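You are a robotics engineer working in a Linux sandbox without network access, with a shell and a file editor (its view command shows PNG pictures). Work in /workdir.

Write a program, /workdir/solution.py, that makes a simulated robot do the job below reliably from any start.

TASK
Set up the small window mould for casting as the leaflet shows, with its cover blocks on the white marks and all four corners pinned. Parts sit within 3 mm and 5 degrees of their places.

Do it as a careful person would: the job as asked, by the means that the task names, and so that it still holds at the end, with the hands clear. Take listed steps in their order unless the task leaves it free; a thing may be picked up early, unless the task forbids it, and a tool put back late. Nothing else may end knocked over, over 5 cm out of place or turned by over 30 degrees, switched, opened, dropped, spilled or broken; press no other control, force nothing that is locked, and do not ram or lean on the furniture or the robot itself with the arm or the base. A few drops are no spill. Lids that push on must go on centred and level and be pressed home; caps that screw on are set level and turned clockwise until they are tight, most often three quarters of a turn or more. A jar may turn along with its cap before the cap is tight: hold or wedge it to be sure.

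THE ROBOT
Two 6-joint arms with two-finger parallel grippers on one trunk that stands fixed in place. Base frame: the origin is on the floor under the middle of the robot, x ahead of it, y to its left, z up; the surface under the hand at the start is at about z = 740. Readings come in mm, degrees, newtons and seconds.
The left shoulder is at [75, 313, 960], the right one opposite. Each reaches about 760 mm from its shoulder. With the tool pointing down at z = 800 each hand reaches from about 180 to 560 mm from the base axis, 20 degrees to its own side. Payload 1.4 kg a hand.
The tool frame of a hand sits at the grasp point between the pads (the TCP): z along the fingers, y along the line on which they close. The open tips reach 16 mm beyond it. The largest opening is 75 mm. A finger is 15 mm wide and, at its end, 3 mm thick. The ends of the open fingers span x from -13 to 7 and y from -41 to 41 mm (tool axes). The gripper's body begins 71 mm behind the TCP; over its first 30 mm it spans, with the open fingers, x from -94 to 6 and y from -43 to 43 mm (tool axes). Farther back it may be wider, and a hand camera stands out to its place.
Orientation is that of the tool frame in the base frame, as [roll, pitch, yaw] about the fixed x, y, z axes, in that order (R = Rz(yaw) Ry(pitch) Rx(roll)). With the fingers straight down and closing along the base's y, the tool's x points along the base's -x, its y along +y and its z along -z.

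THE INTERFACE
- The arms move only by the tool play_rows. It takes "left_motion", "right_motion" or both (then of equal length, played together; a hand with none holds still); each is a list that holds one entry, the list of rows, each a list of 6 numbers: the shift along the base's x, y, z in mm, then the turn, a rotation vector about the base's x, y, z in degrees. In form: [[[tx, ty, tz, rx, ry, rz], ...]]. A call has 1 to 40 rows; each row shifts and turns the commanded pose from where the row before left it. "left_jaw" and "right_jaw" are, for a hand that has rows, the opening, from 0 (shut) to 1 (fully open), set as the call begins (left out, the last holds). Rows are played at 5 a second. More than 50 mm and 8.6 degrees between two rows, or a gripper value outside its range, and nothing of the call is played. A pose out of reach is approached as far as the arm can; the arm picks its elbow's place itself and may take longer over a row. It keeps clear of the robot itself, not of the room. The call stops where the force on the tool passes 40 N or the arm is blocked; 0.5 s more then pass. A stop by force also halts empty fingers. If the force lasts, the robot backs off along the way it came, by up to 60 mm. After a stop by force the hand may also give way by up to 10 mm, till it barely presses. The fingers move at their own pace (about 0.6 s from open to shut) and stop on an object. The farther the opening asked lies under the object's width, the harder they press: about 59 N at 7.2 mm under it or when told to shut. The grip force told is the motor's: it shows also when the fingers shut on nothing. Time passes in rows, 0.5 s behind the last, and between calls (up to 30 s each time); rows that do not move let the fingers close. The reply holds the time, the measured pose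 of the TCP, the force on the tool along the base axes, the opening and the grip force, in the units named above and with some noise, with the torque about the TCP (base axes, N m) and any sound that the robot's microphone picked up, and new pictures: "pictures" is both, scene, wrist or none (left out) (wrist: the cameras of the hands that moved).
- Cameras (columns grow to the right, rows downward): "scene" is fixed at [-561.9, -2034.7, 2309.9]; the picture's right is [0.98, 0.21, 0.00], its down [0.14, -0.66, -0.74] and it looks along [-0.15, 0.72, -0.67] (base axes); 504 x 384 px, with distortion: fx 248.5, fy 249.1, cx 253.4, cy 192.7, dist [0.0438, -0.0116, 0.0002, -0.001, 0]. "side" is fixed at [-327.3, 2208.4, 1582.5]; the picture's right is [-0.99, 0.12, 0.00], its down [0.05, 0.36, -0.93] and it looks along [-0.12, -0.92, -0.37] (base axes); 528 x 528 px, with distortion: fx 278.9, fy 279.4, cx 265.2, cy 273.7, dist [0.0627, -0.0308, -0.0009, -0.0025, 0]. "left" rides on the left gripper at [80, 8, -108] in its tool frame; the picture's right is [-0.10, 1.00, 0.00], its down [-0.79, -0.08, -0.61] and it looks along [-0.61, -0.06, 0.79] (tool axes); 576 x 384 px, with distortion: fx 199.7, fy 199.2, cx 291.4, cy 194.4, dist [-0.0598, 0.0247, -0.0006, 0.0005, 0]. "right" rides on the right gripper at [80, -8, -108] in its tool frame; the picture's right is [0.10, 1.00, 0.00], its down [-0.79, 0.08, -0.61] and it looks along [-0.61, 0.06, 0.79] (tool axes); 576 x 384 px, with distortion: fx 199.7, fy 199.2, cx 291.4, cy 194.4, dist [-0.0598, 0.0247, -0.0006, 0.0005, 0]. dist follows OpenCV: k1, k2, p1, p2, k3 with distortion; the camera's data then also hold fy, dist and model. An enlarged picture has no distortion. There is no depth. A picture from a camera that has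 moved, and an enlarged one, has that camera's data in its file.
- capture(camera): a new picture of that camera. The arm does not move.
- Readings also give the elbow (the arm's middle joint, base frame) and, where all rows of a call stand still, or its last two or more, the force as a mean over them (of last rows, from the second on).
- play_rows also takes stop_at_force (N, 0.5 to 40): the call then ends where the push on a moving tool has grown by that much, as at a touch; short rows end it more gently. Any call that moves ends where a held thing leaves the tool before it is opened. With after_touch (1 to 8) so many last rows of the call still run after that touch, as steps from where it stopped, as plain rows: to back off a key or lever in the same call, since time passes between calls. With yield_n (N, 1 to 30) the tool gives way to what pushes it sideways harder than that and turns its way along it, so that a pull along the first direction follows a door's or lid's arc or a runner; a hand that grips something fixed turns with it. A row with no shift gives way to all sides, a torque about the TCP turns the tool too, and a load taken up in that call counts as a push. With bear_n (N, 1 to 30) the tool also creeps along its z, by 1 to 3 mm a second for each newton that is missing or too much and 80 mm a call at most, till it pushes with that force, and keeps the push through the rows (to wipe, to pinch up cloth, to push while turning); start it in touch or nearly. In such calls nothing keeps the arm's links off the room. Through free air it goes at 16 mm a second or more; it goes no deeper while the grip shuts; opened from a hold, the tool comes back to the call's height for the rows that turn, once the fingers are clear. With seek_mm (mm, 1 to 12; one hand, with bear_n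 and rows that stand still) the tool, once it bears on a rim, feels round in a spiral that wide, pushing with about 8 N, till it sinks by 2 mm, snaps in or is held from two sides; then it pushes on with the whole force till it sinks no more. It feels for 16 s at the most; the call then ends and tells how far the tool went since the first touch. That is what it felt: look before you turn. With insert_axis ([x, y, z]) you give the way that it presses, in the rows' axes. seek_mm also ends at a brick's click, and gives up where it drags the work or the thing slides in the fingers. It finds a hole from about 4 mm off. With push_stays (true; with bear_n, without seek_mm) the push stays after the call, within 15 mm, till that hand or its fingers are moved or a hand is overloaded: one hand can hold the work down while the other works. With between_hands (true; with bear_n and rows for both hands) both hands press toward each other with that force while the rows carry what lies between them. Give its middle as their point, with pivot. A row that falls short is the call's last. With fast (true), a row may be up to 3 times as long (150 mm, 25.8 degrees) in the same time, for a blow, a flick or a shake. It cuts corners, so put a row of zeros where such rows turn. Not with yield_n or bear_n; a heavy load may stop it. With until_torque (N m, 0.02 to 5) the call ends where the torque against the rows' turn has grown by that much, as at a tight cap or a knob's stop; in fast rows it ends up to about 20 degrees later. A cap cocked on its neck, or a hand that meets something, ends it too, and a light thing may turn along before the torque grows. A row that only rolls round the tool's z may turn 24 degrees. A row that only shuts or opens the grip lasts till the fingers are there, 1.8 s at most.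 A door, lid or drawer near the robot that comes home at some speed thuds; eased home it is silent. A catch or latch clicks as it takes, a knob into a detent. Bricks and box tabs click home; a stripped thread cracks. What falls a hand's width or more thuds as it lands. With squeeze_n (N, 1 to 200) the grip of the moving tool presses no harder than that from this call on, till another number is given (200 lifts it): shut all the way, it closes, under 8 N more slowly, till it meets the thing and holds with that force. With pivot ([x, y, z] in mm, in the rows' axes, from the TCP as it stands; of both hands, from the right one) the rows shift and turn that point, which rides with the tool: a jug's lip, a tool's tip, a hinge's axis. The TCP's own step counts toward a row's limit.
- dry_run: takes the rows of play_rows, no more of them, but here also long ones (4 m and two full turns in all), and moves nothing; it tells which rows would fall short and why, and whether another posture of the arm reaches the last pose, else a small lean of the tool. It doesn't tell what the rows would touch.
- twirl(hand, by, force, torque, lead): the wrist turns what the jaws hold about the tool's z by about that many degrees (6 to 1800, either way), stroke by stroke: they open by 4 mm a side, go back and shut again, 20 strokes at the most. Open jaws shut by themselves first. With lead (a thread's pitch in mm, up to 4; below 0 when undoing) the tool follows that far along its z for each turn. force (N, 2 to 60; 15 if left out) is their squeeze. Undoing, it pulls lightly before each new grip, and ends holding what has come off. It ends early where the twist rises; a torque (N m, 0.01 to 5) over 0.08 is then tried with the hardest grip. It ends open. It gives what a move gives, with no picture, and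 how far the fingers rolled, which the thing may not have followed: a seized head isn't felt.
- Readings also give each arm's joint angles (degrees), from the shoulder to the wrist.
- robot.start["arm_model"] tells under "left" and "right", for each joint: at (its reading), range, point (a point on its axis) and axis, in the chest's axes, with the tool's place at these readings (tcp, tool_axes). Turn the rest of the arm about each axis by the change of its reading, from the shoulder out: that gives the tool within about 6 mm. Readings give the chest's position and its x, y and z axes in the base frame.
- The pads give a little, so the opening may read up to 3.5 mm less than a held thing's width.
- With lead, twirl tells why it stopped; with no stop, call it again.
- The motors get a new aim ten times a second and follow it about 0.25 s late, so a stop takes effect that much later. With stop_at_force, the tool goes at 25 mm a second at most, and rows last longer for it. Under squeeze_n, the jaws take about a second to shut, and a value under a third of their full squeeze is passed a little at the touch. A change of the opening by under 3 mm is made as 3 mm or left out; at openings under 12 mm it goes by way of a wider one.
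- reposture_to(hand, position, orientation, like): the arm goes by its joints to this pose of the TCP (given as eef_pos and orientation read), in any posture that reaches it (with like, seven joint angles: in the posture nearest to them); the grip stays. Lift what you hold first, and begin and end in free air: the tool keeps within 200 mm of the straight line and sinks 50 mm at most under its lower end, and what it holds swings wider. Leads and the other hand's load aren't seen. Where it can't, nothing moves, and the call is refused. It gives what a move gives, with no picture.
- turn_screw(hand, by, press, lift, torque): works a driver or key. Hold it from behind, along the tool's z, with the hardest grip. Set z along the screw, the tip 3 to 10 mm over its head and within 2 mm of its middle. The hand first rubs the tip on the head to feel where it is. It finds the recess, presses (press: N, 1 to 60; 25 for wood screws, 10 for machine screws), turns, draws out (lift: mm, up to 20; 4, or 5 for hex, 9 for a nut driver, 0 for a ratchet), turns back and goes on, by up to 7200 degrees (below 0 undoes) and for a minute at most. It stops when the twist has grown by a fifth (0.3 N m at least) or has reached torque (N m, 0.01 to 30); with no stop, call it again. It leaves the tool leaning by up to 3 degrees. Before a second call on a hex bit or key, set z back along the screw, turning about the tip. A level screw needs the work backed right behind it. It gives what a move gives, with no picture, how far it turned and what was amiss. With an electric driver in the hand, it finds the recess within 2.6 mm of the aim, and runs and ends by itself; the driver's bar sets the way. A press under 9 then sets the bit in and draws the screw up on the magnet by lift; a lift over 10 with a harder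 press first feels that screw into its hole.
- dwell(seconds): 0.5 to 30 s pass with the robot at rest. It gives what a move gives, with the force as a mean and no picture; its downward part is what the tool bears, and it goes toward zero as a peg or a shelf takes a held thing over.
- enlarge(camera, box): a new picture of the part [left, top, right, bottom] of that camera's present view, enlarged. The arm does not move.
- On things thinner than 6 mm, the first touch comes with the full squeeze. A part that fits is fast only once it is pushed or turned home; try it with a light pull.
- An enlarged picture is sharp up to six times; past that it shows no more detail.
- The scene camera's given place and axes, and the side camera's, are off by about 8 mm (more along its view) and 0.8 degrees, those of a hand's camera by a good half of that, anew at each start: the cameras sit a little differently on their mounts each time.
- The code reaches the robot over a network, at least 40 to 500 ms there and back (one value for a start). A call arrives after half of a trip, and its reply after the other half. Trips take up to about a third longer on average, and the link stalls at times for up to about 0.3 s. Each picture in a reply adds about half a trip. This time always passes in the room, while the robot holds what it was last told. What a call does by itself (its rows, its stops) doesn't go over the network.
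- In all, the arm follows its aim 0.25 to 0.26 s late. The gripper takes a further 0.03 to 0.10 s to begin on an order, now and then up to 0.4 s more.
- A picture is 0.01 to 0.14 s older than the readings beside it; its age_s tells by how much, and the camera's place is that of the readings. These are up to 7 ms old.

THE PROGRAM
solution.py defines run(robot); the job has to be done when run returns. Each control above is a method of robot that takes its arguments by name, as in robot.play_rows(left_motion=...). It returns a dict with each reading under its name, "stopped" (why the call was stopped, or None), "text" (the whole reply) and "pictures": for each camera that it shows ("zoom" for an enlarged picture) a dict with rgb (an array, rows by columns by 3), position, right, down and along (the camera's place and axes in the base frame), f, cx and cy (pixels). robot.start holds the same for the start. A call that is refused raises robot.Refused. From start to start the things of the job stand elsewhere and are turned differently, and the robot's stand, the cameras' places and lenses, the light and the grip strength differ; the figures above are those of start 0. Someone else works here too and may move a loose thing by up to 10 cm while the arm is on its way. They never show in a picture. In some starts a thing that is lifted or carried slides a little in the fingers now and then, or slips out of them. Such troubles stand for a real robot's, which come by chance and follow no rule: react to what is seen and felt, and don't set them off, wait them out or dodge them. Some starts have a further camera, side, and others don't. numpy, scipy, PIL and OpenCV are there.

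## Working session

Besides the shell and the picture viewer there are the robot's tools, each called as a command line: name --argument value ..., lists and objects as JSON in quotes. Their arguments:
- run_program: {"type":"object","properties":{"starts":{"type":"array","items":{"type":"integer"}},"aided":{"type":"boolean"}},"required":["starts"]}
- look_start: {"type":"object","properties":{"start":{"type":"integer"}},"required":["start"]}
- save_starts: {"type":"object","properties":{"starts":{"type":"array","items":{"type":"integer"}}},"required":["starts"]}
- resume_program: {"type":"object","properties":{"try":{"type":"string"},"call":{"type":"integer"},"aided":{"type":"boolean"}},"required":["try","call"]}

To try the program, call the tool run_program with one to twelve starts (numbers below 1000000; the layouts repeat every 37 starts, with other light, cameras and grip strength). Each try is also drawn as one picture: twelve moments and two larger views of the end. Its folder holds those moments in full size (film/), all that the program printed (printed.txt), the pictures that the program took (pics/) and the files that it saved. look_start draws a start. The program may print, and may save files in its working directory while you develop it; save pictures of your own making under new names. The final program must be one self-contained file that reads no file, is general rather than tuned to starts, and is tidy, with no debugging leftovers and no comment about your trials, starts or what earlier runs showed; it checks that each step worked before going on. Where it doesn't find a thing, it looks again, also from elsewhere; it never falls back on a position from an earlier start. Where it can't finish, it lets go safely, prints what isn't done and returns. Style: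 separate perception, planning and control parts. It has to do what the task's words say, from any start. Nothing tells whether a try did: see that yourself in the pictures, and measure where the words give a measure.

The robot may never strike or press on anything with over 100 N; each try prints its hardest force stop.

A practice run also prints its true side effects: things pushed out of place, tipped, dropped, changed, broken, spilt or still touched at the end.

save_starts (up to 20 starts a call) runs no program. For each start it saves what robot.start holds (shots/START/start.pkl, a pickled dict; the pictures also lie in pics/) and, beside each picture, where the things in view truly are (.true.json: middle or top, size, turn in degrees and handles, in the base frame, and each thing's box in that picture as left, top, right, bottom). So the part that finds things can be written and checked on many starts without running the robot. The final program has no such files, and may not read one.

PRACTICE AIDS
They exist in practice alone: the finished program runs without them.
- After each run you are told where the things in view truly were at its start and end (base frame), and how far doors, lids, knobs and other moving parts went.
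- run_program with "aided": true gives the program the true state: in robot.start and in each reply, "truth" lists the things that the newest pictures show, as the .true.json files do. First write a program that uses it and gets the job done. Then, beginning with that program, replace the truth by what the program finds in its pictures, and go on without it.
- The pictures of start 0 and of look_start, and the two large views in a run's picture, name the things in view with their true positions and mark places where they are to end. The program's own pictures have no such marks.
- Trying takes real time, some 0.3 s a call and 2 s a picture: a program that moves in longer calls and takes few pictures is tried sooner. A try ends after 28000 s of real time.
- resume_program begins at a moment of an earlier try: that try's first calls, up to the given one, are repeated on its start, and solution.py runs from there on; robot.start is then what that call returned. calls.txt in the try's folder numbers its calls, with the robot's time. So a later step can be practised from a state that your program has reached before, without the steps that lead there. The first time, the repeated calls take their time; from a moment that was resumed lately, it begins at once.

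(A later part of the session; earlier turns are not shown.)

```bash
cd /workdir; cat src/d_arm.py src/e_edges.py
```

```text
# ============================================================================ the arm's model

LINKS = (((60, -300, 960), 2), ((20, 0, 0), 1), ((0, 0, 264), 1), ((-60, 0, 245), 1), ((0, 0, 74), 0), ((0, 0, 0), 1))
FLANGE = frame(rot('x', -90), (44, 166.3, 0))
LIMITS = np.array([(-145, 170), (-85, 115), (25, 172), (-86, 86), (4, 176), (-116, 116)], float)
LINK_MASSES = ((1, 1.47, (0, 0, 132)), (2, 1.0, (-55, 0, 122)), (3, 0.47, (-20, 0, 55)), (4, 0.4, (0, 0, 0)),
               (5, 0.9, (4, 76, 0)))
MIRROR = np.outer([1, -1, 1, 1], [1, -1, 1, 1])
SIDES = ('left', 'right')
PARKED = np.array([-55, 5, 105, 70, 90, 0.0])


def link_frames(q):
    """The frames of the right arm's six links for joint angles q (any leading dimensions)."""
    cos, sin = np.cos(np.radians(q)), np.sin(np.radians(q))
    T, frames = np.eye(4), []
    for j, (place, axis) in enumerate(LINKS):
        A = np.tile(frame(p=place), q.shape[:-1] + (1, 1))
        a, b = (axis + 1) % 3, (axis + 2) % 3
        A[..., a, a], A[..., b, b], A[..., b, a], A[..., a, b] = cos[..., j], cos[..., j], sin[..., j], -sin[..., j]
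        T = T @ A
        frames.append(T)
    return frames


def sided(side, T):
    """The left arm is the mirror image of the right one."""
    return T * MIRROR if side == 'left' else T


def forward(side, q):
    return sided(side, link_frames(q)[-1] @ FLANGE)


def backward(side, T):
    """Joint angles, elbow up, for tool poses; NaN where the arm is too short."""
    T = sided(side, T)
    wrist = T[..., :3, 3] - 44 * T[..., :3, 0] - 166.3 * T[..., :3, 2] - LINKS[0][0]
    q1 = np.arctan2(wrist[..., 1], wrist[..., 0])
    (xx, xy, xz), (zx, zy, zz) = ((np.cos(q1) * v[..., 0] + np.sin(q1) * v[..., 1],
                                   np.cos(q1) * v[..., 1] - np.sin(q1) * v[..., 0], v[..., 2])
                                  for v in (T[..., 0], T[..., 2]))
    q5 = np.arccos(np.clip(zy, -1, 1))
    pitch = np.arctan2(zx, zz) % (2 * np.pi)
    q6 = np.arctan2(np.sin(q5) * xy - np.cos(q5) * (np.sin(pitch) * xx + np.cos(pitch) * xz),
                    np.cos(pitch) * xx - np.sin(pitch) * xz)
    out = np.hypot(wrist[..., 0], wrist[..., 1]) - 20 - 74 * np.sin(pitch)
    up = wrist[..., 2] - 74 * np.cos(pitch)
    upper, fore = 264, np.hypot(60, 245)
    bend = (out ** 2 + up ** 2 - upper ** 2 - fore ** 2) / (2 * upper * fore)
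    bend = np.where(np.abs(bend) < 1, np.arccos(np.clip(bend, -1, 1)), np.nan)
    q2 = np.arctan2(out, up) - np.arctan2(fore * np.sin(bend), upper + fore * np.cos(bend))
    q3 = bend + np.arctan2(60, 245)
    return np.degrees(np.stack([q1, q2, q3, pitch - q2 - q3, q5, q6], -1))


def slack(q):
    """How many degrees the joints are from their nearest limit; very negative if out of reach."""
    return np.nan_to_num(np.minimum(q - LIMITS[:, 0], LIMITS[:, 1] - q), nan=-99).min(-1)


def gravity_torques(q, masses):
    """N m on each joint from masses given as (link, kg, place on that link)."""
    frames = link_frames(q)
    torques = np.zeros(q.shape)
    for link, mass, place in masses:
        centre = frames[link][..., :3, :] @ np.r_[place, 1.0]
        for j in range(1, link + 1):
            arm, axis = centre - frames[j][..., :3, 3], frames[j][..., :3, LINKS[j][1]]
            torques[..., j] += 0.00981 * mass * (axis[..., 1] * arm[..., 0] - axis[..., 0] * arm[..., 1])
    return torques


class ArmModel:
    """Where an arm's tool and camera truly are in the mould's frame, learnt from pictures of the mould.

    The unknowns: the shoulder's place, each joint's zero, flex under torque and gain, the camera's seat.
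    """

    MEAN = np.r_[0, 0, -2.5, 0, -0.85, 0, 0, 0.8, 0, 0, 0, 0, 0, 0.03, 0.03, 0.38, 0.5, 0.3, -0.1, 0.1, 0, 0, -0.1, 0, np.zeros(6)]
    SPREAD = np.r_[30, 30, 5, 0.4, 0.5, 5, 0.3, 0.6, 1.0, 2.8, 2.2, 4.5, 0.01, 0.06, 0.1, 0.3, 0.5, 0.5,
                   0.15, 0.35, 0.25, 0.35, 0.3, 0.12, 3.5, 3.5, 5.5, 0.35, 0.4, 0.45]
    PLAY = np.array([0.08, 0.05, 0.05, 0.1, 0.15, 0.15])
    MID_ANGLES, MID_TORQUES = np.array([0, 40, 80, 50, 90, 0]), np.array([0, 9, 6, 0.3, 0, 0])

    def __init__(self, side, camera_seat):
        self.side, self.nominal_seat = side, camera_seat
        self.shoulder = sided(side, frame(p=LINKS[0][0]))
        self.robot_place = np.eye(4)
        self.x, self.cov = self.MEAN.copy(), np.diag(self.SPREAD ** 2)
        self.sightings = []

    def _stand(self, x):
        return self.robot_place @ self.shoulder @ twist(x[:6]) @ inv(self.shoulder)

    def _bend(self, q, x, load):
        torques = gravity_torques(q, LINK_MASSES) + load - self.MID_TORQUES
        return x[6:12] + x[12:18] * torques + x[18:24] * (q - self.MID_ANGLES) / 50

    @property
    def stand(self):
        """The robot's base frame in the mould's frame."""
        return self._stand(self.x)

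    @property
    def seat(self):
        """The camera's pose in the tool's frame."""
        return self.nominal_seat @ twist(self.x[24:])

    def anchor(self):
        """A point in the middle of the workspace, where the readings err the least: as read, and in the world."""
        read = sided(self.side, frame(np.diag([-1.0, 1, -1]), (440, -300, 880)))
        return read[:3, 3], self.tool(backward(self.side, read))[:3, 3]

    def tool(self, q, load=0.0, x=None):
        x = self.x if x is None else x
        return self._stand(x) @ forward(self.side, q + self._bend(q, x, load))

    def camera(self, q, load=0.0, x=None):
        x = self.x if x is None else x
        return self.tool(q, load, x) @ self.nominal_seat @ twist(x[24:])

    def joints(self, T, load=0.0):
        """The joint readings at which the tool truly has pose T."""
        true = backward(self.side, inv(self.stand) @ T)
        return true - self._bend(true - self._bend(true, self.x, load), self.x, load)

    def _slopes(self, q, load):
        back = inv(self.camera(q, load))
        return np.stack([untwist(back @ self.camera(q, load, self.x + 0.01 * d)) / 0.01 for d in np.eye(len(self.x))], -1)

    def _play(self, q):
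        back = inv(self.camera(q))
        J = untwist(back @ self.camera(q + np.diag(self.PLAY)))
        return J.T @ J + np.diag([0.2, 0.2, 0.2, 0.04, 0.04, 0.04]) ** 2

    def camera_spread(self, q):
        """Covariance of the camera's pose, as a twist in its own frame."""
        J = self._slopes(q, 0.0)
        return J @ self.cov @ J.T + self._play(q)

    def learn(self, q, load, camera, cov):
        """Takes in a camera pose that was measured against the mould."""
        root = inv(np.linalg.cholesky(cov + self._play(q)))
        self.sightings.append((q, load + np.zeros(6), camera, root))
        self.refit()

    def refit(self):
        qs, loads, cameras, roots = (np.array(column) for column in zip(*self.sightings))
        for _ in range(4 if len(qs) < 6 else 2):
            miss = (roots @ untwist(inv(self.camera(qs, loads)) @ cameras)[..., None])[..., 0]
            weight = np.ones(len(qs)) if len(qs) < 6 else 1 / np.sqrt(1 + np.minimum((miss ** 2).sum(1), 400) / 20)
            J = (weight[:, None, None] * (roots @ self._slopes(qs, loads))).reshape(-1, len(self.x))
            self.cov = inv(J.T @ J + np.diag(self.SPREAD ** -2))
            pull = (self.MEAN - self.x) / self.SPREAD ** 2
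            self.x = self.x + self.cov @ (J.T @ (weight[:, None] * miss).ravel() + pull)


# ============================================================================ perception: pictures and edges

def camera_pose(picture):
    U, _, V = np.linalg.svd(np.c_[picture['right'], picture['down'], picture['along']])
    return frame(U @ V, picture['position'])


class View:
    """One picture with its lens. Poses of things are given in the camera's frame."""

    def __init__(self, picture):
        self.stated = camera_pose(picture)
        self.rgb = np.ascontiguousarray(picture['rgb'])
        self.image = self.rgb.astype(np.float32)
        self.height, self.width = self.rgb.shape[:2]
        self.focal = np.array([picture['f'], picture.get('fy') or picture['f']], float)
        self.centre = np.array([picture['cx'], picture['cy']], float)
        dist = picture.get('dist')
        self.dist = np.zeros(5) if dist is None else np.asarray(dist, float)

    def project(self, points):
        z = np.maximum(points[..., 2], 1e-3)
        x, y = np.clip(points[..., 0] / z, -3, 3), np.clip(points[..., 1] / z, -3, 3)
        k1, k2, p1, p2, k3 = self.dist
        r2 = x * x + y * y
        s = 1 + r2 * (k1 + r2 * (k2 + r2 * k3))
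        u = x * s + 2 * p1 * x * y + p2 * (r2 + 2 * x * x)
        v = y * s + p1 * (r2 + 2 * y * y) + 2 * p2 * x * y
        return np.stack([u, v], -1) * self.focal + self.centre

    def rays(self, pixels):
        raw = (np.asarray(pixels, float).reshape(-1, 1, 2) - self.centre) / self.focal
        xy = cv2.undistortPointsIter(raw, np.eye(3), self.dist, None, None, (3, 30, 1e-8))[:, 0]
        return unit(np.c_[xy, np.ones(len(xy))])

    def shows(self, points, border=3):
        u = self.project(points)
        return ((points[..., 2] > 15) & (u[..., 0] > border) & (u[..., 0] < self.width - 1 - border)
                & (u[..., 1] > border) & (u[..., 1] < self.height - 1 - border))

    def colours(self, pixels):
        pixels = np.asarray(pixels, np.float32)
        grid = pixels.reshape(-1, pixels.shape[-2], 2) if pixels.ndim > 2 else pixels[None]
        found = cv2.remap(self.image, grid[..., 0], grid[..., 1], cv2.INTER_LINEAR, borderMode=cv2.BORDER_REPLICATE)
        return found.reshape(pixels.shape[:-1] + (3,))


class Sight:
    """A shape as one view should show it.

    pose(x) is the shape's pose in the camera's frame for the unknowns x; blockers are
    (shape, pose in the camera's frame, margin) of whatever may hide it.
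    """

    def __init__(self, view, shape, pose, blockers=(), only=None, gap=3.0):
        self.view, self.shape, self.pose, self.blockers, self.only, self.gap = view, shape, pose, blockers, only, gap

    def choose(self, x):
        """Picks the edge points that are in sight, a few pixels apart."""
        shape, view, T = self.shape, self.view, self.pose(x)
        eye = inv(T)[:3, 3]
        to_eye = eye - shape.points
        front1, front2 = (to_eye * shape.face1).sum(1) > 0, (to_eye * shape.face2).sum(1) > 0
        keep = shape.drawn | np.where(shape.smooth, front1 != front2, front1 | front2)
        if self.only is not None:
            keep &= self.only(shape.points)
        index = np.flatnonzero(keep)
        points = carry(T, shape.points[index])
        along = view.project(points + 0.1 * shape.tangents[index] @ T[:3, :3].T) - view.project(points)
        keep = view.shows(points) & (shape.lot[index] < 10 * norm(along, axis=1) * shape.length[index] / self.gap)
        keep[keep] = ~shape.hides(eye, shape.points[index[keep]])
        for other, place, margin in self.blockers:
            back = inv(place)
            keep[keep] = ~other.hides(back[:3, 3], carry(back, points[keep]), margin)
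        self.index, self.along = index[keep], unit(along[keep])
        self.normal = self.along[:, ::-1] * (1, -1)
        self.pixels = view.project(points[keep])
        return len(self.index)

    def offsets(self, x):
        """How far the chosen points move across their edges, in pixels, with the unknowns x."""
        moved = self.view.project(carry(self.pose(x), self.shape.points[self.index]))
        return ((moved - self.pixels) * self.normal).sum(1)

    def scan(self, reach):
        """Sharp edges within reach pixels to either side of each point: strength and exact offset."""
        s = np.arange(-reach - 3, reach + 4, dtype=float)
        line = self.pixels[:, None] + s[None, :, None] * self.normal[:, None]
        profile = sum(self.view.colours(line + k * self.along[:, None]) for k in (-2, -1, 0, 1, 2)) / 5
        slope = norm(profile[:, 2:] - profile[:, :-2], axis=2) / 2
        left, middle, right = slope[:, 1:-3], slope[:, 2:-2], slope[:, 3:-1]
        sharp = middle - 0.7 * np.minimum(slope[:, :-4], slope[:, 4:]) - 0.8
        inside = ((line[:, 3:-3] > 1) & (line[:, 3:-3] < (self.view.width - 2, self.view.height - 2))).all(2)
        peak = (middle > left) & (middle >= right) & (sharp > 0) & inside
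        strength = np.where(peak, sharp ** 2 / (sharp ** 2 + 9), 0)
        exact = s[3:-3] + 0.5 * (left - right) / np.minimum(left - 2 * middle + right, -1e-6)
        return strength, np.where(peak, exact, 1e3)


class Fit:
    """The unknowns that lay the shapes' edges on the pictures' edges, under a Gaussian prior."""

    EDGE_NOISE = 0.9

    def __init__(self, sights, spread, start=None, search=True, max_reach=40):
        spread = np.asarray(spread, float)
        self.root = np.diag(spread) if spread.ndim == 1 else np.linalg.cholesky(spread)
        self.sights, self.count, self.support = sights, 0, 0.0
        self.origin = np.zeros(len(self.root)) if start is None else np.asarray(start, float)
        self.z, self.data = np.zeros(len(self.root)), np.zeros((len(self.root),) * 2)
        if search and self._linearise():
            self._search(max_reach)
        for width in (1.6, 1.0, 0.7):
            if self._linearise():
                self._refine(width)
        self.x = self.origin + self.root @ self.z
        self.cov = self.root @ inv(self.data + np.eye(len(self.z))) @ self.root.T
        self.sigma = np.sqrt(np.diag(self.cov))

    def _linearise(self):
        x = self.origin + self.root @ self.z
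        self.seen = [sight for sight in self.sights if sight.choose(x)]
        if self.seen:
            self.jacobian = np.vstack([np.stack([sight.offsets(x + 0.01 * column) / 0.01 for column in self.root.T], 1)
                                       for sight in self.seen])
        return bool(self.seen)

    def _scan(self, reach):
        found = [sight.scan(reach) for sight in self.seen]
        return np.vstack([f[0] for f in found]), np.vstack([f[1] for f in found])

    def _search(self, max_reach):
        """Annealed random search over the prior, on the edge profiles."""
        spread = np.percentile(norm(self.jacobian, axis=1), 85)
        reach = int(np.clip(3 * spread + 2, 4, max_reach))
        strength = self._scan(reach)[0]
        rng = np.random.default_rng(0)
        rows = rng.permutation(len(strength))[:500]
        strength, J = strength[rows], self.jacobian[rows]
        metric = J.T @ J / len(J)
        best, radius = np.zeros((1, len(self.z))), 3 * spread + 1
        blur = max(spread / 3, 0.9)
        while True:
            taps = np.arange(-int(3 * blur), int(3 * blur) + 1)
            near = ndimage.grey_dilation(np.log(strength + 1e-3), structure=-0.5 * (taps[None] / blur) ** 2)
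            table = np.pad(np.exp(near), ((0, 0), (1, 1))).astype(np.float32)
            scatter = np.linalg.cholesky(inv(np.eye(len(self.z)) + metric / radius ** 2))
            trials = best[rng.integers(len(best), size=2500)] + rng.normal(size=(2500, len(self.z))) @ scatter.T
            trials = np.vstack([best, trials])
            column = np.clip(np.rint(trials @ J.T).astype(int) + reach + 1, 0, 2 * reach + 2)
            score = table[np.arange(len(J)), column].mean(1) - 0.002 * (trials ** 2).sum(1)
            best = trials[np.argsort(-score)[:40]]
            if radius < 0.5:
                break
            radius, blur = min(radius / 2, blur), max(blur / 1.7, 0.9)
        self.z = best[0]

    def _refine(self, width):
        strength, exact = self._scan(4)
        J, rows, moved = self.jacobian, np.arange(len(exact)), np.zeros(len(self.z))
        for _ in range(6):
            miss = exact - (J @ moved)[:, None]
            weight = strength * np.exp(-0.5 * (miss / width) ** 2)
            pick = weight.argmax(1)
            weight, miss = weight[rows, pick], np.clip(miss[rows, pick], -9, 9)
            self.data = J.T @ (J * weight[:, None]) / self.EDGE_NOISE ** 2
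            pull = J.T @ (weight * miss) / self.EDGE_NOISE ** 2 - self.z - moved
            moved = moved + np.linalg.solve(self.data + np.eye(len(moved)), pull)
        self.z = self.z + moved
        self.weight, self.found = weight, exact[rows, pick]
        self.count, self.support = len(weight), float(np.mean(weight > 0.3))
```

```bash
cd /workdir; cat src/f_shots.py src/g_chart.py
```

```text
# ============================================================================ perception: the mould and single things

def finger_shape(sign):
    inner = [(7, 0, 16), (-8, 0, 16), (-89, 0, -46), (-89, 0, -60), (7, 0, -60)]
    outer = [(7, 3, 16), (-8, 3, 16), (7, 24, -46), (7, 24, -60), (-89, 24, -46), (-89, 24, -60)]
    return Shape([np.array(inner + outer, float) * (1, sign, 1)], spacing=50)


FINGERS = {sign: finger_shape(sign) for sign in (1, -1)}
PALM = Shape([box(-150, 8, -80, 80, -170, -52)], spacing=200)


def adjoint(T):
    """Carries a small twist from the frame T into the frame that T is given in."""
    R = T[:3, :3]
    return np.block([[R, np.radians(np.cross(T[:3, 3], R.T).T)], [np.zeros((3, 3)), R]])


class Shot:
    """The pictures that a hand's camera took from one place, and that place (camera) with its covariance."""

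    def __init__(self, pictures, camera, cov, seat, opening, held=None):
        self.views, self.camera, self.cov = [View(picture) for picture in pictures], camera, cov
        self.tool, self.held, self.fixed, self.wood = inv(seat), held, False, None
        self.own = [(PALM, self.tool, 0)] + [(FINGERS[s], self.tool @ shift(y=s * opening / 2), 1.2) for s in (1, -1)]

    def blockers(self, things, skip=None):
        """(shape, pose in the camera's frame, margin) of the hand, what it holds, and the things."""
        found, back = list(self.own), inv(self.camera)
        if self.held and self.held[0] is not skip:
            found.append((self.held[0].kind.shape, self.tool @ self.held[1], 2.0))
        return found + [(t.kind.shape, back @ t.pose, 0.0 if t.kind is MOULD else 0.7) for t in things if t is not skip]

    def sights(self, shape, pose, blockers, **options):
        """One Sight of the shape for each picture; pose(x) is in the camera's frame."""
        found = []
        for view in self.views:
            turn = inv(view.stated) @ self.views[0].stated
            found.append(Sight(view, shape, lambda x, turn=turn: turn @ pose(x),
                               [(other, turn @ place, margin) for other, place, margin in blockers], **options))
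        return found

    def shows(self, points, things=(), skip=None):
        """Which of the world's points are in the picture and not hidden."""
        local = carry(inv(self.camera), points)
        seen = self.views[0].shows(local)
        for shape, place, margin in self.blockers(things, skip):
            back = inv(place)
            seen[seen] = ~shape.hides(back[:3, 3], carry(back, local[seen]), margin)
        return seen

    def tones(self):
        """For each pixel the logarithms of red over green, of blue over green and of green."""
        red, green, blue = np.log(cv2.GaussianBlur(self.views[0].image, (0, 0), 0.7) + 4).transpose(2, 0, 1)
        return np.dstack([red - green, blue - green, green])

    def unmasked(self):
        """1 where a pixel is clear of the hand."""
        view = self.views[0]
        pixels = np.mgrid[4:view.height:8, 4:view.width:8][::-1].reshape(2, -1).T
        far, clear = 1000 * view.rays(pixels), np.ones(len(pixels), bool)
        for shape, place, margin in self.blockers(()):
            clear &= ~shape.hides(inv(place)[:3, 3], carry(inv(place), far), margin + 2)
        return cv2.resize(clear.reshape(view.height // 8, -1).astype(np.float32), (view.width, view.height)) ** 4

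    def tint(self, colour):
        """How much each pixel has a kind's colour, 0 to 1; without a colour, how much it is like bare wood."""
        red, blue, light = (self.tones - self.wood).astype(np.float32).transpose(2, 0, 1)
        saturation = np.hypot(red, blue)
        if colour is None:
            return np.clip(2.5 - saturation / 0.035, 0, 1) * np.clip(4 + light / 0.2, 0, 1)
        hue, width, least, most = colour
        tint = np.clip(2 - np.abs(wrap(np.degrees(np.arctan2(blue, red)) - hue)) / width, 0, 1)
        tint *= np.clip(1.3 * (saturation / least - 1), 0, 1) * np.clip(6 - 5 * saturation / most, 0, 1)
        return tint * np.clip(3 + light / 0.25, 0, 1) if least < 0.06 else tint

    def on_level(self, pixels, z):
        rays = self.views[0].rays(pixels) @ self.camera[:3, :3].T
        return self.camera[:3, 3] + rays * ((z - self.camera[2, 3]) / np.minimum(rays[:, 2:], -1e-3))


def white_marks(shot, level):
    """Places on the level of small white patches on a dark ground, the likeliest first."""
    white = cv2.GaussianBlur(shot.views[0].image.min(2), (0, 0), 0.8)
    ground = cv2.medianBlur(white.astype(np.uint8), 41).astype(np.float32)
    count, labels, stats, centres = cv2.connectedComponentsWithStats(((white > 1.45 * ground + 10) & (white > 110)).astype(np.uint8))
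    found = []
    for i in (i for i in range(1, count) if stats[i, 4] >= 12):
        p = shot.on_level(centres[i] + np.array([(0, 0), (1, 0), (0, 1)]), level)
        area = stats[i, 4] * norm(np.cross(p[1] - p[0], p[2] - p[0]))
        patch = (labels == i).astype(np.uint8)
        rim = cv2.dilate(patch, np.ones((13, 13))) > cv2.dilate(patch, np.ones((5, 5)))
        dark = np.percentile(white[rim], 80) / np.percentile(white[patch > 0], 70)
        if 150 < area < 1500 and dark < 0.68 and norm(p[0, :2] - shot.camera[:2, 3]) < 700:
            found.append((min(area, 700) * (1 - dark), p[0, :2]))
    return [place for _, place in sorted(found, key=lambda mark: -mark[0])]


def find_mould(shot):
    """The mould's pose, from pairs of white marks checked by its edges, or None."""
    marks, guesses = white_marks(shot, 0.0)[:5], []
    for (a, b), (i, j) in itertools.product(itertools.combinations(marks, 2), itertools.permutations(range(4), 2)):
        span = MARKS[j] - MARKS[i]
        if i < 2 and abs(norm(b - a) / norm(span) - 1) < 0.13:
            yaw = np.degrees(np.arctan2(*(b - a)[::-1]) - np.arctan2(*span[::-1]))
            pose = flat(*((a + b) / 2 - rot('z', yaw)[:2, :2] @ (MARKS[i] + MARKS[j]) / 2), 0, wrap(yaw, 180))
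            places = carry(pose, np.c_[MARKS, np.zeros(4)])[:, :2]
            guesses.append((sum(max(0, 1 - norm(places - mark, axis=1).min() / 35) for mark in marks), pose))
    for _, pose in sorted(guesses, key=lambda guess: -guess[0])[:8]:
        for spread in ([8, 8, 10, 2.5, 2.5, 3], [3, 3, 4, 1, 1, 1]):
            seen = inv(shot.camera) @ pose
            fit = Fit(shot.sights(MOULD.shape, lambda x: seen @ twist(x), shot.own, gap=4), spread)
            pose = pose @ twist(fit.x)
        if fit.support > 0.62 and fit.count > 150:
            return pose
    return None


def fix_camera(shot, things, widen=2.0):
    """Measures the camera's place against the mould and the parts that are in it. Tells whether that worked."""
    marks = [t for t in things if t.kind is MOULD or t.goal is not None]
    cov = shot.cov * widen ** 2
    for _ in range(2 if np.sqrt(np.trace(cov[:3, :3])) > 12 else 1):
        back = inv(shot.camera)
        sights = [sight for t in marks for sight in shot.sights(
            t.kind.shape, lambda x, seen=back @ t.pose: inv(twist(x)) @ seen, shot.blockers(things, t), gap=4)]
        fit = Fit(sights, cov)
        if fit.count < 80 or fit.support < 0.45:
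            return False
        shot.camera, shot.cov = shot.camera @ twist(fit.x), fit.cov
        cov = np.diag([2, 2, 2, 0.6, 0.6, 0.6]) ** 2
    return True


def nudged(pose, centre, x):
    """The pose, shifted and turned about the centre by a twist along the world's axes."""
    return shift(*centre) @ twist(x) @ shift(*-centre) @ pose


def fit_thing(shots, thing, things, spread):
    """The thing's pose that fits the shots' edges best, and the Fit.

    spread is that of its shift and turn along the world's axes. With one shot the camera's own
    uncertainty is added, and the pose is as it appears from the camera's supposed place.
    """
    pose, centre, cov = thing.pose, thing.centre, np.diag(np.square(spread) + 1e-4)
    if len(shots) == 1:
        A = adjoint(shift(*-centre) @ shots[0].camera)
        cov = cov + A @ shots[0].cov @ A.T
    sights = [sight for shot in shots for sight in shot.sights(
        thing.kind.shape, lambda x, back=inv(shot.camera): back @ nudged(pose, centre, x), shot.blockers(things, thing),
        gap=2.0 if thing.kind.radius < 50 else 4.0)]
    fit = Fit(sights, cov)
    return nudged(pose, centre, fit.x), fit


# ============================================================================ perception: finding things on the bench

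BENCH = np.array([(x, y, TABLE) for x in range(-200, 381, 30) for y in range(-630, 631, 30)], float)
OFF_MOULD = (np.abs(BENCH[:, 0]) > 160) | (np.abs(BENCH[:, 1]) > 195)


def view_worth(cameras, points, trunk):
    """How well each camera shows each point: 1 if near, from above and clear of the hand and the trunk."""
    rays = points - cameras[:, None, :3, 3]
    local, distance = rays @ cameras[:, :3, :3], norm(rays, axis=2)
    x, y = np.moveaxis(local[..., :2] / np.maximum(local[..., 2:], 1), 2, 0)
    shown = (np.abs(x) < 1.35) & (y > -0.92) & (y < np.minimum(-0.18 + 1.1 * np.abs(x), 0.33))
    for row, camera in zip(shown, cameras):
        row[row] = ~trunk.kind.shape.hides(carry(inv(trunk.pose), camera[:3, 3]), carry(inv(trunk.pose), points[row]), 8)
    return shown * np.clip((560 - distance) / 200, 0, 1) * np.clip((-rays[..., 2] / distance - 0.45) / 0.3, 0, 1)


def wood_tones(shot, things):
    """The tones of the bench's top in this shot, or None if it shows little of it."""
    cells = BENCH[OFF_MOULD][shot.shows(BENCH[OFF_MOULD], things)]
    if len(cells) < 60:
        return None
    u, v = shot.views[0].project(carry(inv(shot.camera), cells)).round().astype(int).T
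    return np.median(shot.tones[v, u], axis=0)


class Chart:
    """Part of the bench from above, as several shots show it. Rows run along x, columns along y."""

    CELL, COARSE = 2.5, 8

    def __init__(self, shots, trunk, low=(-260, -700), high=(400, 700)):
        self.shots, self.trunk, self.low, self.layers = shots, trunk, np.array(low, float), {}
        self.size = np.ceil((np.array(high) - low) / self.CELL / self.COARSE).astype(int)

    def place(self, cell):
        return self.low + (np.asarray(cell) + 0.5) * self.CELL

    def layer(self, colour, z):
        """At each cell of this height, the share of the views in which it has the colour."""
        if (colour, z) not in self.layers:
            grid = self.low + (np.indices(self.size).reshape(2, -1).T + 0.5) * self.CELL * self.COARSE
            points, size = np.c_[grid, np.full(len(grid), z)], tuple(self.size[::-1] * self.COARSE)
            total, weights = 0.0, 0.002
            for shot in self.shots:
                rays, view = points - shot.camera[:3, 3], shot.views[0]
                local, distance = rays @ shot.camera[:3, :3], norm(rays, axis=1)
                weight = np.clip((650 - distance) / 300, 0, 1) ** 2 * np.clip(-3 * rays[:, 2] / distance - 1, 0, 1)
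                weight *= local[:, 2] > 0.42 * distance
                back = inv(self.trunk.pose)
                weight *= ~self.trunk.kind.shape.hides(carry(back, shot.camera[:3, 3]), carry(back, points), 12)
                if weight.any():
                    pixels = cv2.resize(view.project(local).reshape(*self.size, 2).astype(np.float32), size)
                    seen = cv2.remap(np.dstack([shot.tint(colour), shot.unmasked]), pixels, None, cv2.INTER_LINEAR)
                    weight = cv2.resize(weight.reshape(self.size).astype(np.float32), size) * seen[..., 1] ** 2
                    total, weights = total + weight * seen[..., 0], weights + weight
            self.layers[colour, z] = (total / weights + np.zeros(size[::-1])).astype(np.float32)
        return self.layers[colour, z]

    def guesses(self, kind, rest, count):
        """The likeliest (score, pose) of a thing that rests so, from its colour inside its footprint and not around."""
        corners = carry(rest, kind.painted.corners)
        low, high = corners.min(0), corners.max(0)
        middle, reach = (low + high) / 2 * (1, 1, 0), int(norm(high[:2] - low[:2]) / 2 / self.CELL) + 6
        flat_grid = (np.indices((2 * reach + 1,) * 2).reshape(2, -1).T - reach) * self.CELL + middle[:2]
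        stencils = []
        for z in [(low[2] + high[2]) / 2] if high[2] - low[2] < 19 else [low[2] + 1.5, high[2] - 1.5]:
            distance = kind.painted.distance(carry(inv(rest), np.c_[flat_grid, np.full(len(flat_grid), z)]))
            inside, around = distance < 0.8, (distance > 4) & (distance < 10)
            stencil = (inside / inside.sum() - 0.7 * around / around.sum()).reshape(2 * reach + 1, -1)
            stencils.append((self.layer(kind.colour, round(z, 1)), stencil.astype(np.float32)))
        period = 360 if len(kind.symmetries) == 1 else 180
        yaws = np.linspace(0, period, max(int(period * reach / 100), 1) if kind.painted is kind.shape else 1, endpoint=False)
        best, best_yaw = np.zeros_like(stencils[0][0]), np.zeros_like(stencils[0][0])
        for yaw in yaws:
            turn = cv2.getRotationMatrix2D((reach, reach), yaw, 1)
            score = np.mean([cv2.filter2D(layer, -1, cv2.warpAffine(stencil, turn, stencil.shape), borderType=cv2.BORDER_CONSTANT)
                             for layer, stencil in stencils], axis=0)
            best_yaw[score > best], best = yaw, np.maximum(best, score)
        peaks = np.argwhere((best == ndimage.maximum_filter(best, 7)) & (best > 0.15))
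        peaks = sorted(peaks, key=lambda cell: -best[tuple(cell)])[:count]
        return [(best[tuple(cell)], flat(*self.place(cell), 0, best_yaw[tuple(cell)]) @ shift(*-middle) @ rest) for cell in peaks]


def depth_into(thing, other):
    """How deep two things reach into each other, in mm; negative if they are apart."""
    if norm(thing.centre - other.centre) > thing.kind.radius + other.kind.radius + 30:
        return -30.0
    return -min(b.kind.shape.distance(carry(inv(b.pose) @ a.pose, a.kind.outline)).min() for a, b in ((thing, other), (other, thing)))


def is_possible(thing, things):
    """Whether the thing can be where it seems to be, beside the things that are known."""
    x, y, _ = thing.centre
    if not (-215 < x < 388 and abs(y) < 655):
        return False
    for other in things:
        if other.kind is thing.kind and norm((other.centre - thing.centre)[:2]) < 16:
            return False
        holder = other.kind is PIN_BLOCK and thing.kind is PIN and lean_of(thing.pose) < 20
        if not holder and other.kind is not TRUNK and depth_into(thing, other) > (1.2 if other.kind in (LONG_WALL, SHORT_WALL) else 3.5):
            return False
    return True


def best_shots(shots, thing, things, count=3):
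    points = carry(thing.pose, thing.kind.outline[::3])
    worth = [shot.shows(points, things, thing).mean() / max(norm(thing.centre - shot.camera[:3, 3]), 200) ** 2
             if shot.shows(points).any() else 0 for shot in shots]
    return [shots[i] for i in np.argsort(worth)[::-1][:count] if worth[i] > 0.25 * max(worth)]


def find_things(chart, kind, things, count, rests):
    """Up to `count` further things of a kind: guessed from the chart, confirmed by their edges."""
    small, found = kind.radius < 50, []
    guesses = sorted((guess for rest in rests for guess in chart.guesses(kind, rest, 40)), key=lambda guess: -guess[0])
    guesses = [(score, pose) for score, pose in guesses if score > 0.25 and
               is_possible(Thing(kind, pose), [t for t in things if t.kind in (MOULD, BENCH_BACK, kind)])]
    for score, pose in guesses[:count + 3]:
        middle = carry(pose, (kind.painted.corners.min(0) + kind.painted.corners.max(0)) / 2)
        yaws = range(0, 180 if kind is BLOCK else 360, 30) if small else (0, 180) if len(kind.symmetries) == 1 else (0,)
        shots = best_shots(chart.shots, Thing(kind, pose), things)
        for yaw in yaws if shots and (lean_of(pose) > 20 or kind is not PIN) else (0,) if shots else ():
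            thing = Thing(kind, nudged(pose, middle, (0, 0, 0, 0, 0, yaw)))
            for share in (1.0, 0.4):
                thing.pose, fit = fit_thing(shots, thing, things, share * np.array((2.5, 2.5, 0, 0, 0, 10) if small else (5, 5, 0, 0, 0, 1)))
            if fit.count > 25:
                found.append((fit.support + 0.5 * score, fit.support, score, thing))
    accepted = []
    for merit, support, score, thing in sorted(found, key=lambda entry: -entry[0]):
        if len(accepted) < count and support > 0.3 and is_possible(thing, things + accepted):
            thing.dev = (support, score)
            accepted.append(thing)
    return accepted
```

```bash
cd /workdir; cat src/h_room.py src/j_control.py src/k_scout.py
```

```text
# ============================================================================ planning: free space and routes

def hand_balls(opening):
    """Spheres (x, y, z, radius) that fill the hand, in the tool's frame."""
    rows = ((14, 2, -6), (10.5, 2, -8), (6.5, 2.4, -10.5), (2, 2.8, -15), (-3, 3.2, -19), (-9, 4, -23), (-17, 5.3, -32),
            (-27, 8, -46), (-41, 11.5, -66), (-57, 14, -78))
    finger = [(x, r, z, r) for z, r, far in rows for x in np.linspace(far, 7.3 - r, 4 if z > 5 else 5)]
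    finger += [(x, y, 16, 0) for x in (7, -8) for y in (0, 3)] + [(-84, y, -52, 10) for y in (5, 18)]
    finger = np.array(finger) + (0, opening / 2, 0, 0)
    body = [(x, y, -86, 19) for x in (-79, -56, -32, -9) for y in (-34, -11, 11, 34)]
    body += [(x, y, z, 9) for x in (-90, 2) for y in (-43, 43) for z in (-75, -97)]
    body += [(-44, 0, -125, 36), (-44, 0, -166, 45), (92, 0, -122, 21), (60, 0, -128, 18), (25, 0, -128, 18)]
    return np.vstack([finger, finger * (1, -1, 1, 1), body])


def held_balls(kind, grip):
    return np.c_[carry(grip, kind.outline), np.zeros(len(kind.outline))]


def arm_boxes(model, q):
    """An arm's upper arm, forearm and hand as (pose, boxes)."""
    links = link_frames(q)
    return [(model.stand @ sided(model.side, links[1]), np.array([[(-45, -45, 0), (45, 45, 264)]])),
            (model.stand @ sided(model.side, links[2]), np.array([[(-100, -45, -45), (45, 45, 300)]])),
            (model.tool(q), np.array([[(-100, -60, -215), (112, 60, 20)]]))]


class Room:
    """Obstacles, as posed boxes over a level floor."""

    ROOMY = 25.0

    def __init__(self, posed_boxes, floor=TABLE):
        self.floor, self.boxes = floor, []
        for pose, boxes in posed_boxes:
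            for low, high in boxes:
                corners = carry(pose, box(*np.c_[low, high].ravel()))
                self.boxes.append((inv(pose @ shift(*(low + high) / 2)), (high - low) / 2, corners.min(0), corners.max(0)))

    def gaps(self, poses, balls, cap=ROOMY):
        """For each pose, how far the spheres that ride on it stay from all obstacles, up to cap."""
        centres = (poses[:, :3, :3] @ balls[:, :3].T + poses[:, :3, 3:]).transpose(1, 0, 2).reshape(3, -1).astype(np.float32)
        radii = np.tile(balls[:, 3], len(poses)).astype(np.float32)
        gap = np.minimum(centres[2] - radii - self.floor, cap)
        lows, highs = centres - (radii + cap), centres + (radii + cap)
        least, most = lows.min(1), highs.max(1)
        for back, half, low, high in self.boxes:
            if (least < high).all() and (most > low).all():
                near = np.flatnonzero((lows[2] < high[2]) & (highs[0] > low[0]) & (lows[0] < high[0])
                                      & (highs[1] > low[1]) & (lows[1] < high[1]))
                outside = np.abs(carry(back, centres[:, near].T)) - half
                distance = norm(np.maximum(outside, 0), axis=1) + np.minimum(outside.max(1, initial=-99), 0)
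                gap[near] = np.minimum(gap[near], distance - radii[near])
        return gap.reshape(len(poses), -1).min(1)


def moved(poses, by):
    poses = np.array(poses)
    poses[..., :3, 3] += by
    return poses


def stride(poses, qs):
    """The size of the steps between neighbouring poses: mm, with turns counted in."""
    chord = norm(np.diff(poses[:, :3, :3], axis=0), axis=(1, 2)) / np.sqrt(8)
    return np.max([norm(np.diff(poses[:, :3, 3], axis=0), axis=1), 10 * np.degrees(np.arcsin(np.minimum(chord, 1))),
                   5 * np.abs(np.diff(qs, axis=0)).max(1)], axis=0)


def plan_route(hand, room, balls, goal, rng, least=4.0):
    """Joint readings from where the hand is to the goal readings, with the gap at each, or None.

    A lazily checked roadmap of poses around both ends and between them; narrow stretches cost more.
    """
    def tools(qs):
        return hand.tools(qs)

    ends = np.array([hand.q, goal])
    A, B = tools(ends)
    least = min(least, room.gaps(np.array([A, B]), balls).min() - 0.7)
    for spread in (1.0, 2.5):
        vias = [moved(T, way * length) for T in (A, B) for length in (35, 75, 130)
                for way in (Z, X, -T[:3, 2], unit(X + Z), unit(X + Y + Z), unit(X - Y + Z))]
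        for share in rng.uniform(size=int(16 * spread ** 2)):
            via = moved(stepped(A, step(A, B) * share), rng.normal(size=3) * (45, 45, 0) * spread)
            vias.append(moved(via, (0, 0, max(rng.uniform(90, 130 + 70 * spread) - via[2, 3], 0))))
        nodes = hand.joints(np.array(vias))
        nodes = nodes[slack(nodes) > 4]
        nodes = np.vstack([ends, nodes[room.gaps(tools(nodes), balls) > least] if len(nodes) else nodes])
        places = tools(nodes)[:, :3, 3]
        costs = 15 + np.maximum(norm(places[:, None] - places, axis=2), 5 * np.abs(nodes[:, None] - nodes).max(2))
        lengths, checked = costs.copy(), {}
        while len(checked) < 150:
            total, before = dijkstra(np.where(np.isfinite(costs), costs, 0), indices=1, return_predecessors=True)
            if not np.isfinite(total[0]):
                break
            chain = [0]
            while chain[-1] != 1:
                chain.append(before[chain[-1]])
            legs = list(zip(chain, chain[1:]))
            fresh = [leg for leg in legs if leg not in checked]
            if not fresh:
                return tuple(np.concatenate([checked[leg][k] for leg in legs]) for k in (0, 1))
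            i, j = fresh[0]
            qs = np.linspace(nodes[i], nodes[j], int(lengths[i, j] / 7) + 2)
            gaps = room.gaps(tools(qs), balls)
            checked[i, j], checked[j, i] = (qs, gaps), (qs[::-1], gaps[::-1])
            tight = np.mean((1 - gaps / Room.ROOMY) ** 2)
            costs[i, j] = costs[j, i] = lengths[i, j] * (1 + 12 * tight) if gaps.min() > least else np.inf
    return None


# ============================================================================ planning: where to look from

DOWN = np.diag([-1.0, 1.0, -1.0])


def tool_turn(yaw, lean, roll=0.0):
    """Fingers down, leaning forward by `lean` and sideways by `roll`, heading `yaw`."""
    return rot('z', yaw) @ rot('y', -lean) @ rot('x', roll) @ DOWN


def viewpoints(hand, room, targets, distances, rng, count=600, least=20.0):
    """Random, reachable and free tool poses whose camera has one of the targets in front of the fingers."""
    shoulder, poses = carry(hand.model.stand, hand.model.shoulder[:3, 3]), []
    for target in targets[rng.integers(len(targets), size=count)]:
        heading = np.degrees(np.arctan2(*(target - shoulder)[1::-1]))
        R = tool_turn(heading + rng.uniform(-80, 80), rng.uniform(-35, 45), rng.normal() * 14)
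        gaze = unit(np.array([rng.normal() * 0.25, rng.uniform(-0.6, -0.25), 1]))
        poses.append(frame(R, target - R @ carry(hand.model.seat, gaze * rng.uniform(*distances))))
    poses = np.array(poses)
    poses = poses[slack(hand.joints(poses)) > 7]
    return poses[room.gaps(poses, hand_balls(40), cap=least + 1) > least] if len(poses) else poses

# ============================================================================ control: one hand

class Trouble(Exception):
    """A step did not go as planned."""


class Hand:
    """Moves one arm and takes its pictures. Poses are true ones in the world; q are joint readings.

    The joints stick, so slow moves carry a dither that is just strong enough to free them.
    """

    DITHER, DITHER_PER_TORQUE = np.array([0.55, 0.35, -0.62, 0.46, 0.5, 0.38]), np.array([0, 0.095, 0, 0, 0, 0])
    STIFFNESS = np.array([1.4, 1.4, 1.4, 0.17, 0.17, 0.17])
    FULL_OPENING = 75.0

    def __init__(self, robot, side):
        self.robot, self.side = robot, side
        self._read(robot.start)
        self.model = ArmModel(side, inv(self.reading) @ camera_pose(robot.start['pictures'][side]))
        self.aim, self.bias, self.adrift = self.reading, np.zeros(6), True
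        self.held, self.grip, self.nudge = None, None, np.eye(4)

    def _read(self, reply):
        turn = Rotation.from_euler('xyz', reply[self.side + '_orientation'], degrees=True)
        self.reading = frame(turn.as_matrix(), reply[self.side + '_eef_pos'])
        self.q, self.opening = backward(self.side, self.reading), reply[self.side + '_opening']
        self.posture = [float(angle) for angle in reply[self.side + '_joint angles']]
        return reply

    def load(self, q):
        """The joint torques from the weight in the fingers."""
        if self.held is None:
            return np.zeros(q.shape)
        place = FLANGE @ sided(self.side, self.grip @ shift(*self.held.kind.centre))
        return gravity_torques(q, [(5, self.held.kind.kg, place[:3, 3])])

    def tools(self, q, borne=1.0):
        """Tool poses for joint readings; nudge is what the last picture added to the arm's model."""
        return self.nudge @ self.model.tool(q, borne * self.load(q))

    @property
    def tool(self):
        return self.tools(self.q)

    def joints(self, poses, borne=1.0):
        poses = inv(self.nudge) @ poses
        qs = self.model.joints(poses)
        return qs if self.held is None else self.model.joints(poses, np.reshape(borne, np.shape(borne) + (1,)) * self.load(qs))

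    def _play(self, aims):
        for first in range(0, len(aims), 40):
            rows = []
            for pose in forward(self.side, aims[first:first + 40]):
                rows.append(step(self.aim, pose).round(1))
                self.aim = stepped(self.aim, rows[-1])
            reply = self._read(self.robot.play_rows(**{self.side + '_motion': [np.array(rows).tolist()]}))
            if reply['stopped']:
                self.aim, self.adrift = self.reading, True
                raise Trouble(f"the {self.side} arm stopped: {reply['stopped']}")

    def _aims(self, qs, borne=1.0):
        return qs + self.bias - np.reshape(borne, np.shape(borne) + (1,)) * self.load(qs) / self.STIFFNESS

    def _dithered(self, aims, strength, rest):
        """The aims, with `rest` more rows at the last, shaken by a dither that dies away at the end."""
        aims = np.vstack([aims, np.tile(aims[-1], (rest, 1))])
        strength = np.r_[strength * np.ones(len(aims) - rest), np.linspace(1.2, 0.8, rest - 2), 0.45, 0]
        torques = np.abs(gravity_torques(aims, LINK_MASSES) + self.load(aims))
        beat = (-1.0) ** np.arange(len(aims)) * strength
        return aims + beat[:, None] * (self.DITHER + self.DITHER_PER_TORQUE * torques)

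    def resync(self):
        """Gives the arm, in free air, an absolute pose to hold, so that later rows add up from a known place."""
        aim = forward(self.side, self._aims(self.q))
        place, turn = aim[:3, 3].round(1), Rotation.from_matrix(aim[:3, :3]).as_euler('xyz', degrees=True).round(1)
        self._read(self.robot.reposture_to(hand=self.side, position=place.tolist(), orientation=turn.tolist(), like=self.posture))
        self.aim, self.adrift = frame(Rotation.from_euler('xyz', turn, degrees=True).as_matrix(), place), False

    def travel(self, qs, gaps, rest=3):
        """Follows a route, the slower the less room there is."""
        aims = np.vstack([backward(self.side, self.aim), self._aims(qs[1:])])
        sizes = stride(forward(self.side, aims), aims) + 1e-3
        pace = np.interp(np.minimum(gaps[1:], gaps[:-1]), (8, 15, Room.ROOMY), (4, 8, 32))
        way = np.cumsum(sizes) - sizes / 2
        pace = np.minimum(pace, 7 + 0.4 * np.minimum(way, sizes.sum() - way))
        pace = (pace + 0.4 * np.abs(way[:, None] - way)).min(1)
        clock = np.r_[0, np.cumsum(sizes / pace)]
        ticks = np.linspace(0, clock[-1], int(clock[-1]) + 2)[1:]
        rows = np.stack([np.interp(ticks, clock, column) for column in aims.T], 1)
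        self._play(self._dithered(rows, np.interp(np.interp(ticks, clock[1:], pace), (8, 12), (1.1, 0)), rest))

    def glide(self, poses, borne=1.0, rest=8):
        """A slow move with one row for each pose; borne is the share of the held weight that hangs in the fingers."""
        qs = self.joints(poses, borne)
        if slack(qs).min() < 0.5:
            raise Trouble(f'a pose is out of the {self.side} arm\'s reach')
        self._play(self._dithered(self._aims(qs, borne), 1.2, rest))

    def settle(self, pose, tolerance=0.9, tries=5):
        """Comes to rest at a pose close by, in free air. Returns what is left of the way there."""
        for attempt in range(tries):
            self.glide(pose[None], rest=13)
            self.bias = self.bias + (self.joints(pose) - self.q) * (0.8 if attempt == 0 else 0.5)
            miss = step(self.tool, pose)
            if norm(miss[:3] * (1, 1, 0.6)) < tolerance and norm(miss[3:]) < tolerance / 2:
                break
        return miss

    def _stand_still(self, **options):
        return self._read(self.robot.play_rows(**{self.side + '_motion': [[[0.0] * 6] * 2]}, **options))

    def set_jaw(self, width, squeeze=200):
        self._stand_still(squeeze_n=squeeze, **{self.side + '_jaw': min(width / self.FULL_OPENING, 1.0)})

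    def shoot(self, focus=()):
        """A Shot from here, with an enlarged picture of each group of points in focus."""
        pictures = [self._stand_still(pictures='wrist')['pictures'][self.side]]
        camera, view = self.tool @ self.model.seat, View(pictures[0])
        size = np.array([view.width, view.height])
        for points in focus:
            local = carry(inv(camera), points)
            pixels = view.project(local[view.shows(local)])
            if len(pixels):
                half = size / 2 * max(((np.ptp(pixels, axis=0) + 30) / size).max(), 0.22)
                middle = np.clip((pixels.min(0) + pixels.max(0)) / 2, half, size - half)
                if half[0] < 0.36 * size[0]:
                    corners = np.r_[middle - half, middle + half].round().astype(int).tolist()
                    pictures.append(self.robot.enlarge(camera=self.side, box=corners)['pictures']['zoom'])
        return Shot(pictures, camera, self.model.camera_spread(self.q), self.model.seat, self.opening,
                    self.held and (self.held, self.grip))

# ============================================================================ the job: getting about and looking

class Scout:
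    """Keeps the picture of the room, moves the hands through it and looks around."""

    ABOVE_ALL = 75.0

    def __init__(self, robot):
        self.hands = [Hand(robot, side) for side in SIDES]
        self.rng = np.random.default_rng(0)
        self.trunk, self.mould = Thing(TRUNK, np.eye(4)), None
        self.things, self.floor = [self.trunk], self.ABOVE_ALL
        self.set_world(flat(400, 50, 745))

    def set_world(self, origin):
        for hand in self.hands:
            hand.model.robot_place = inv(origin) @ hand.model.robot_place
        self.trunk.pose = inv(origin) @ self.trunk.pose

    def other(self, hand):
        return self.hands[hand is self.hands[0]]

    def room(self, hand, skip=(), extra=()):
        """What the hand has to keep clear of, with the other arm parked."""
        other = self.other(hand)
        boxes = [(t.pose, t.kind.boxes) for t in self.things if t is not hand.held and t not in skip]
        return Room(boxes + list(extra) + arm_boxes(other.model, PARKED), self.floor)

    def go(self, hand, goal, rest=3):
        """Takes the hand, with what it holds, to the goal's joint readings."""
        if np.abs(goal - hand.q).max() > 0.3:
            balls = hand_balls(hand.opening)
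            if hand.held:
                balls = np.vstack([balls, held_balls(hand.held.kind, hand.grip)])
            route = plan_route(hand, self.room(hand), balls, goal, self.rng)
            if route is None:
                raise Trouble(f'the {hand.side} hand finds no free way')
            hand.travel(*route, rest=rest)

    def park(self, hand):
        if np.abs(hand.q - PARKED).max() > 6:
            hand.nudge = np.eye(4)
            self.go(hand, PARKED)

    def take_turn(self, hand):
        """Makes way for this hand."""
        self.park(self.other(hand))
        hand.nudge = np.eye(4)

    def look(self, hand, focus=()):
        """A Shot; if it shows the mould, the camera's place is measured on it and the arm's model learns."""
        hand.nudge = np.eye(4)
        shot = hand.shoot(focus)
        shot.fixed = self.mould is not None and fix_camera(shot, self.things)
        if shot.fixed:
            hand.model.learn(hand.q, hand.load(hand.q), shot.camera, shot.cov)
        return shot

    def start_up(self):
        for hand in self.hands:
            hand.resync()
            hand.set_jaw(4)
        for hand in self.hands:
            self.take_turn(hand)
            self.meet_mould(hand)
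            self.calibrate(hand)
        (read_a, true_a), (read_b, true_b) = (hand.model.anchor() for hand in self.hands)
        turn = rot('z', np.degrees(np.arctan2(*(true_b - true_a)[1::-1]) - np.arctan2(*(read_b - read_a)[1::-1])))
        self.trunk.pose = frame(turn, (true_a + true_b - turn @ (read_a + read_b)) / 2)

    def meet_mould(self, hand):
        """Finds the mould with a camera whose place is still known only roughly."""
        middle = np.array([(x, y, 0.0) for x in (-60, 0, 60) for y in (-80, 0, 80)])
        room = self.room(hand)
        for attempt in range(8):
            poses = viewpoints(hand, room, middle * (1 + attempt / 3), (330, 420), self.rng, 60 + 500 // (1 + attempt) ** 2, 60)
            worth = view_worth(poses @ hand.model.seat, middle * 1.8, self.trunk).sum(1)
            self.go(hand, hand.joints(poses[np.argmax(worth + 3 * -poses[:, 2, 2])]))
            shot = hand.shoot()
            pose = find_mould(shot)
            if pose is not None:
                if self.mould is None:
                    self.set_world(flat(*pose[:2, 3], 0, yaw_of(pose)))
                    self.mould = Thing(MOULD, np.eye(4))
                    self.things += [self.mould, Thing(BENCH_BACK, np.eye(4))]
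                return hand.model.learn(hand.q, 0.0, inv(pose) @ shot.camera, np.diag([0.5, 0.5, 0.5, 0.15, 0.15, 0.15]) ** 2)
        raise Trouble('the mould is nowhere to be seen')

    def calibrate(self, hand, views=9):
        """Looks at the mould from the postures about which the arm's model is the least sure."""
        features = np.array([(x, y, 0.0) for x in (-110, 0, 110) for y in (-130, 0, 130)])
        for _ in range(2 * views):
            done = len(hand.model.sightings)
            if done >= views:
                return
            poses = viewpoints(hand, self.room(hand), features, (200, 380), self.rng, 500, 50 if done < 4 else 25)
            poses = poses[np.argsort(-view_worth(poses @ hand.model.seat, features, self.trunk).sum(1).clip(0, 4.5), kind='stable')[:25]]
            qs = hand.joints(poses)
            doubt = np.array([np.sqrt(np.diag(hand.model.camera_spread(q)) @ (1, 1, 1, 9, 9, 9)) for q in qs])
            self.go(hand, qs[np.argmin(np.abs(doubt - 14))])
            self.look(hand)
        if len(hand.model.sightings) < 5:
            raise Trouble(f'the {hand.side} camera does not make out the mould')

    def best_view(self, hand, cells, wanted, distances=(260, 400)):
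        """(worth, pose) of the viewpoint that shows the most of the wanted cells."""
        targets = cells[self.rng.choice(len(cells), 200, p=wanted / wanted.sum())]
        poses = viewpoints(hand, self.room(hand), targets, distances, self.rng, 400)
        if not len(poses):
            return 0.0, None
        worth = view_worth(poses @ hand.model.seat, cells, self.trunk) @ wanted
        worth = worth / (1 + np.abs(hand.joints(poses) - hand.q).max(1) / 400)
        return worth.max(), poses[np.argmax(worth)]

    def sweep(self, hand, cells, wanted, views, enough=3.0):
        """Shots that cover the wanted cells of the table; what they show is struck off."""
        self.take_turn(hand)
        for _ in range(views):
            worth, pose = self.best_view(hand, cells, wanted)
            if worth < enough:
                return
            self.go(hand, hand.joints(pose))
            shot = self.look(hand)
            wanted *= 1 - 0.8 * view_worth(shot.camera[None], cells, self.trunk)[0] * shot.shows(cells, self.things)
            yield shot
```

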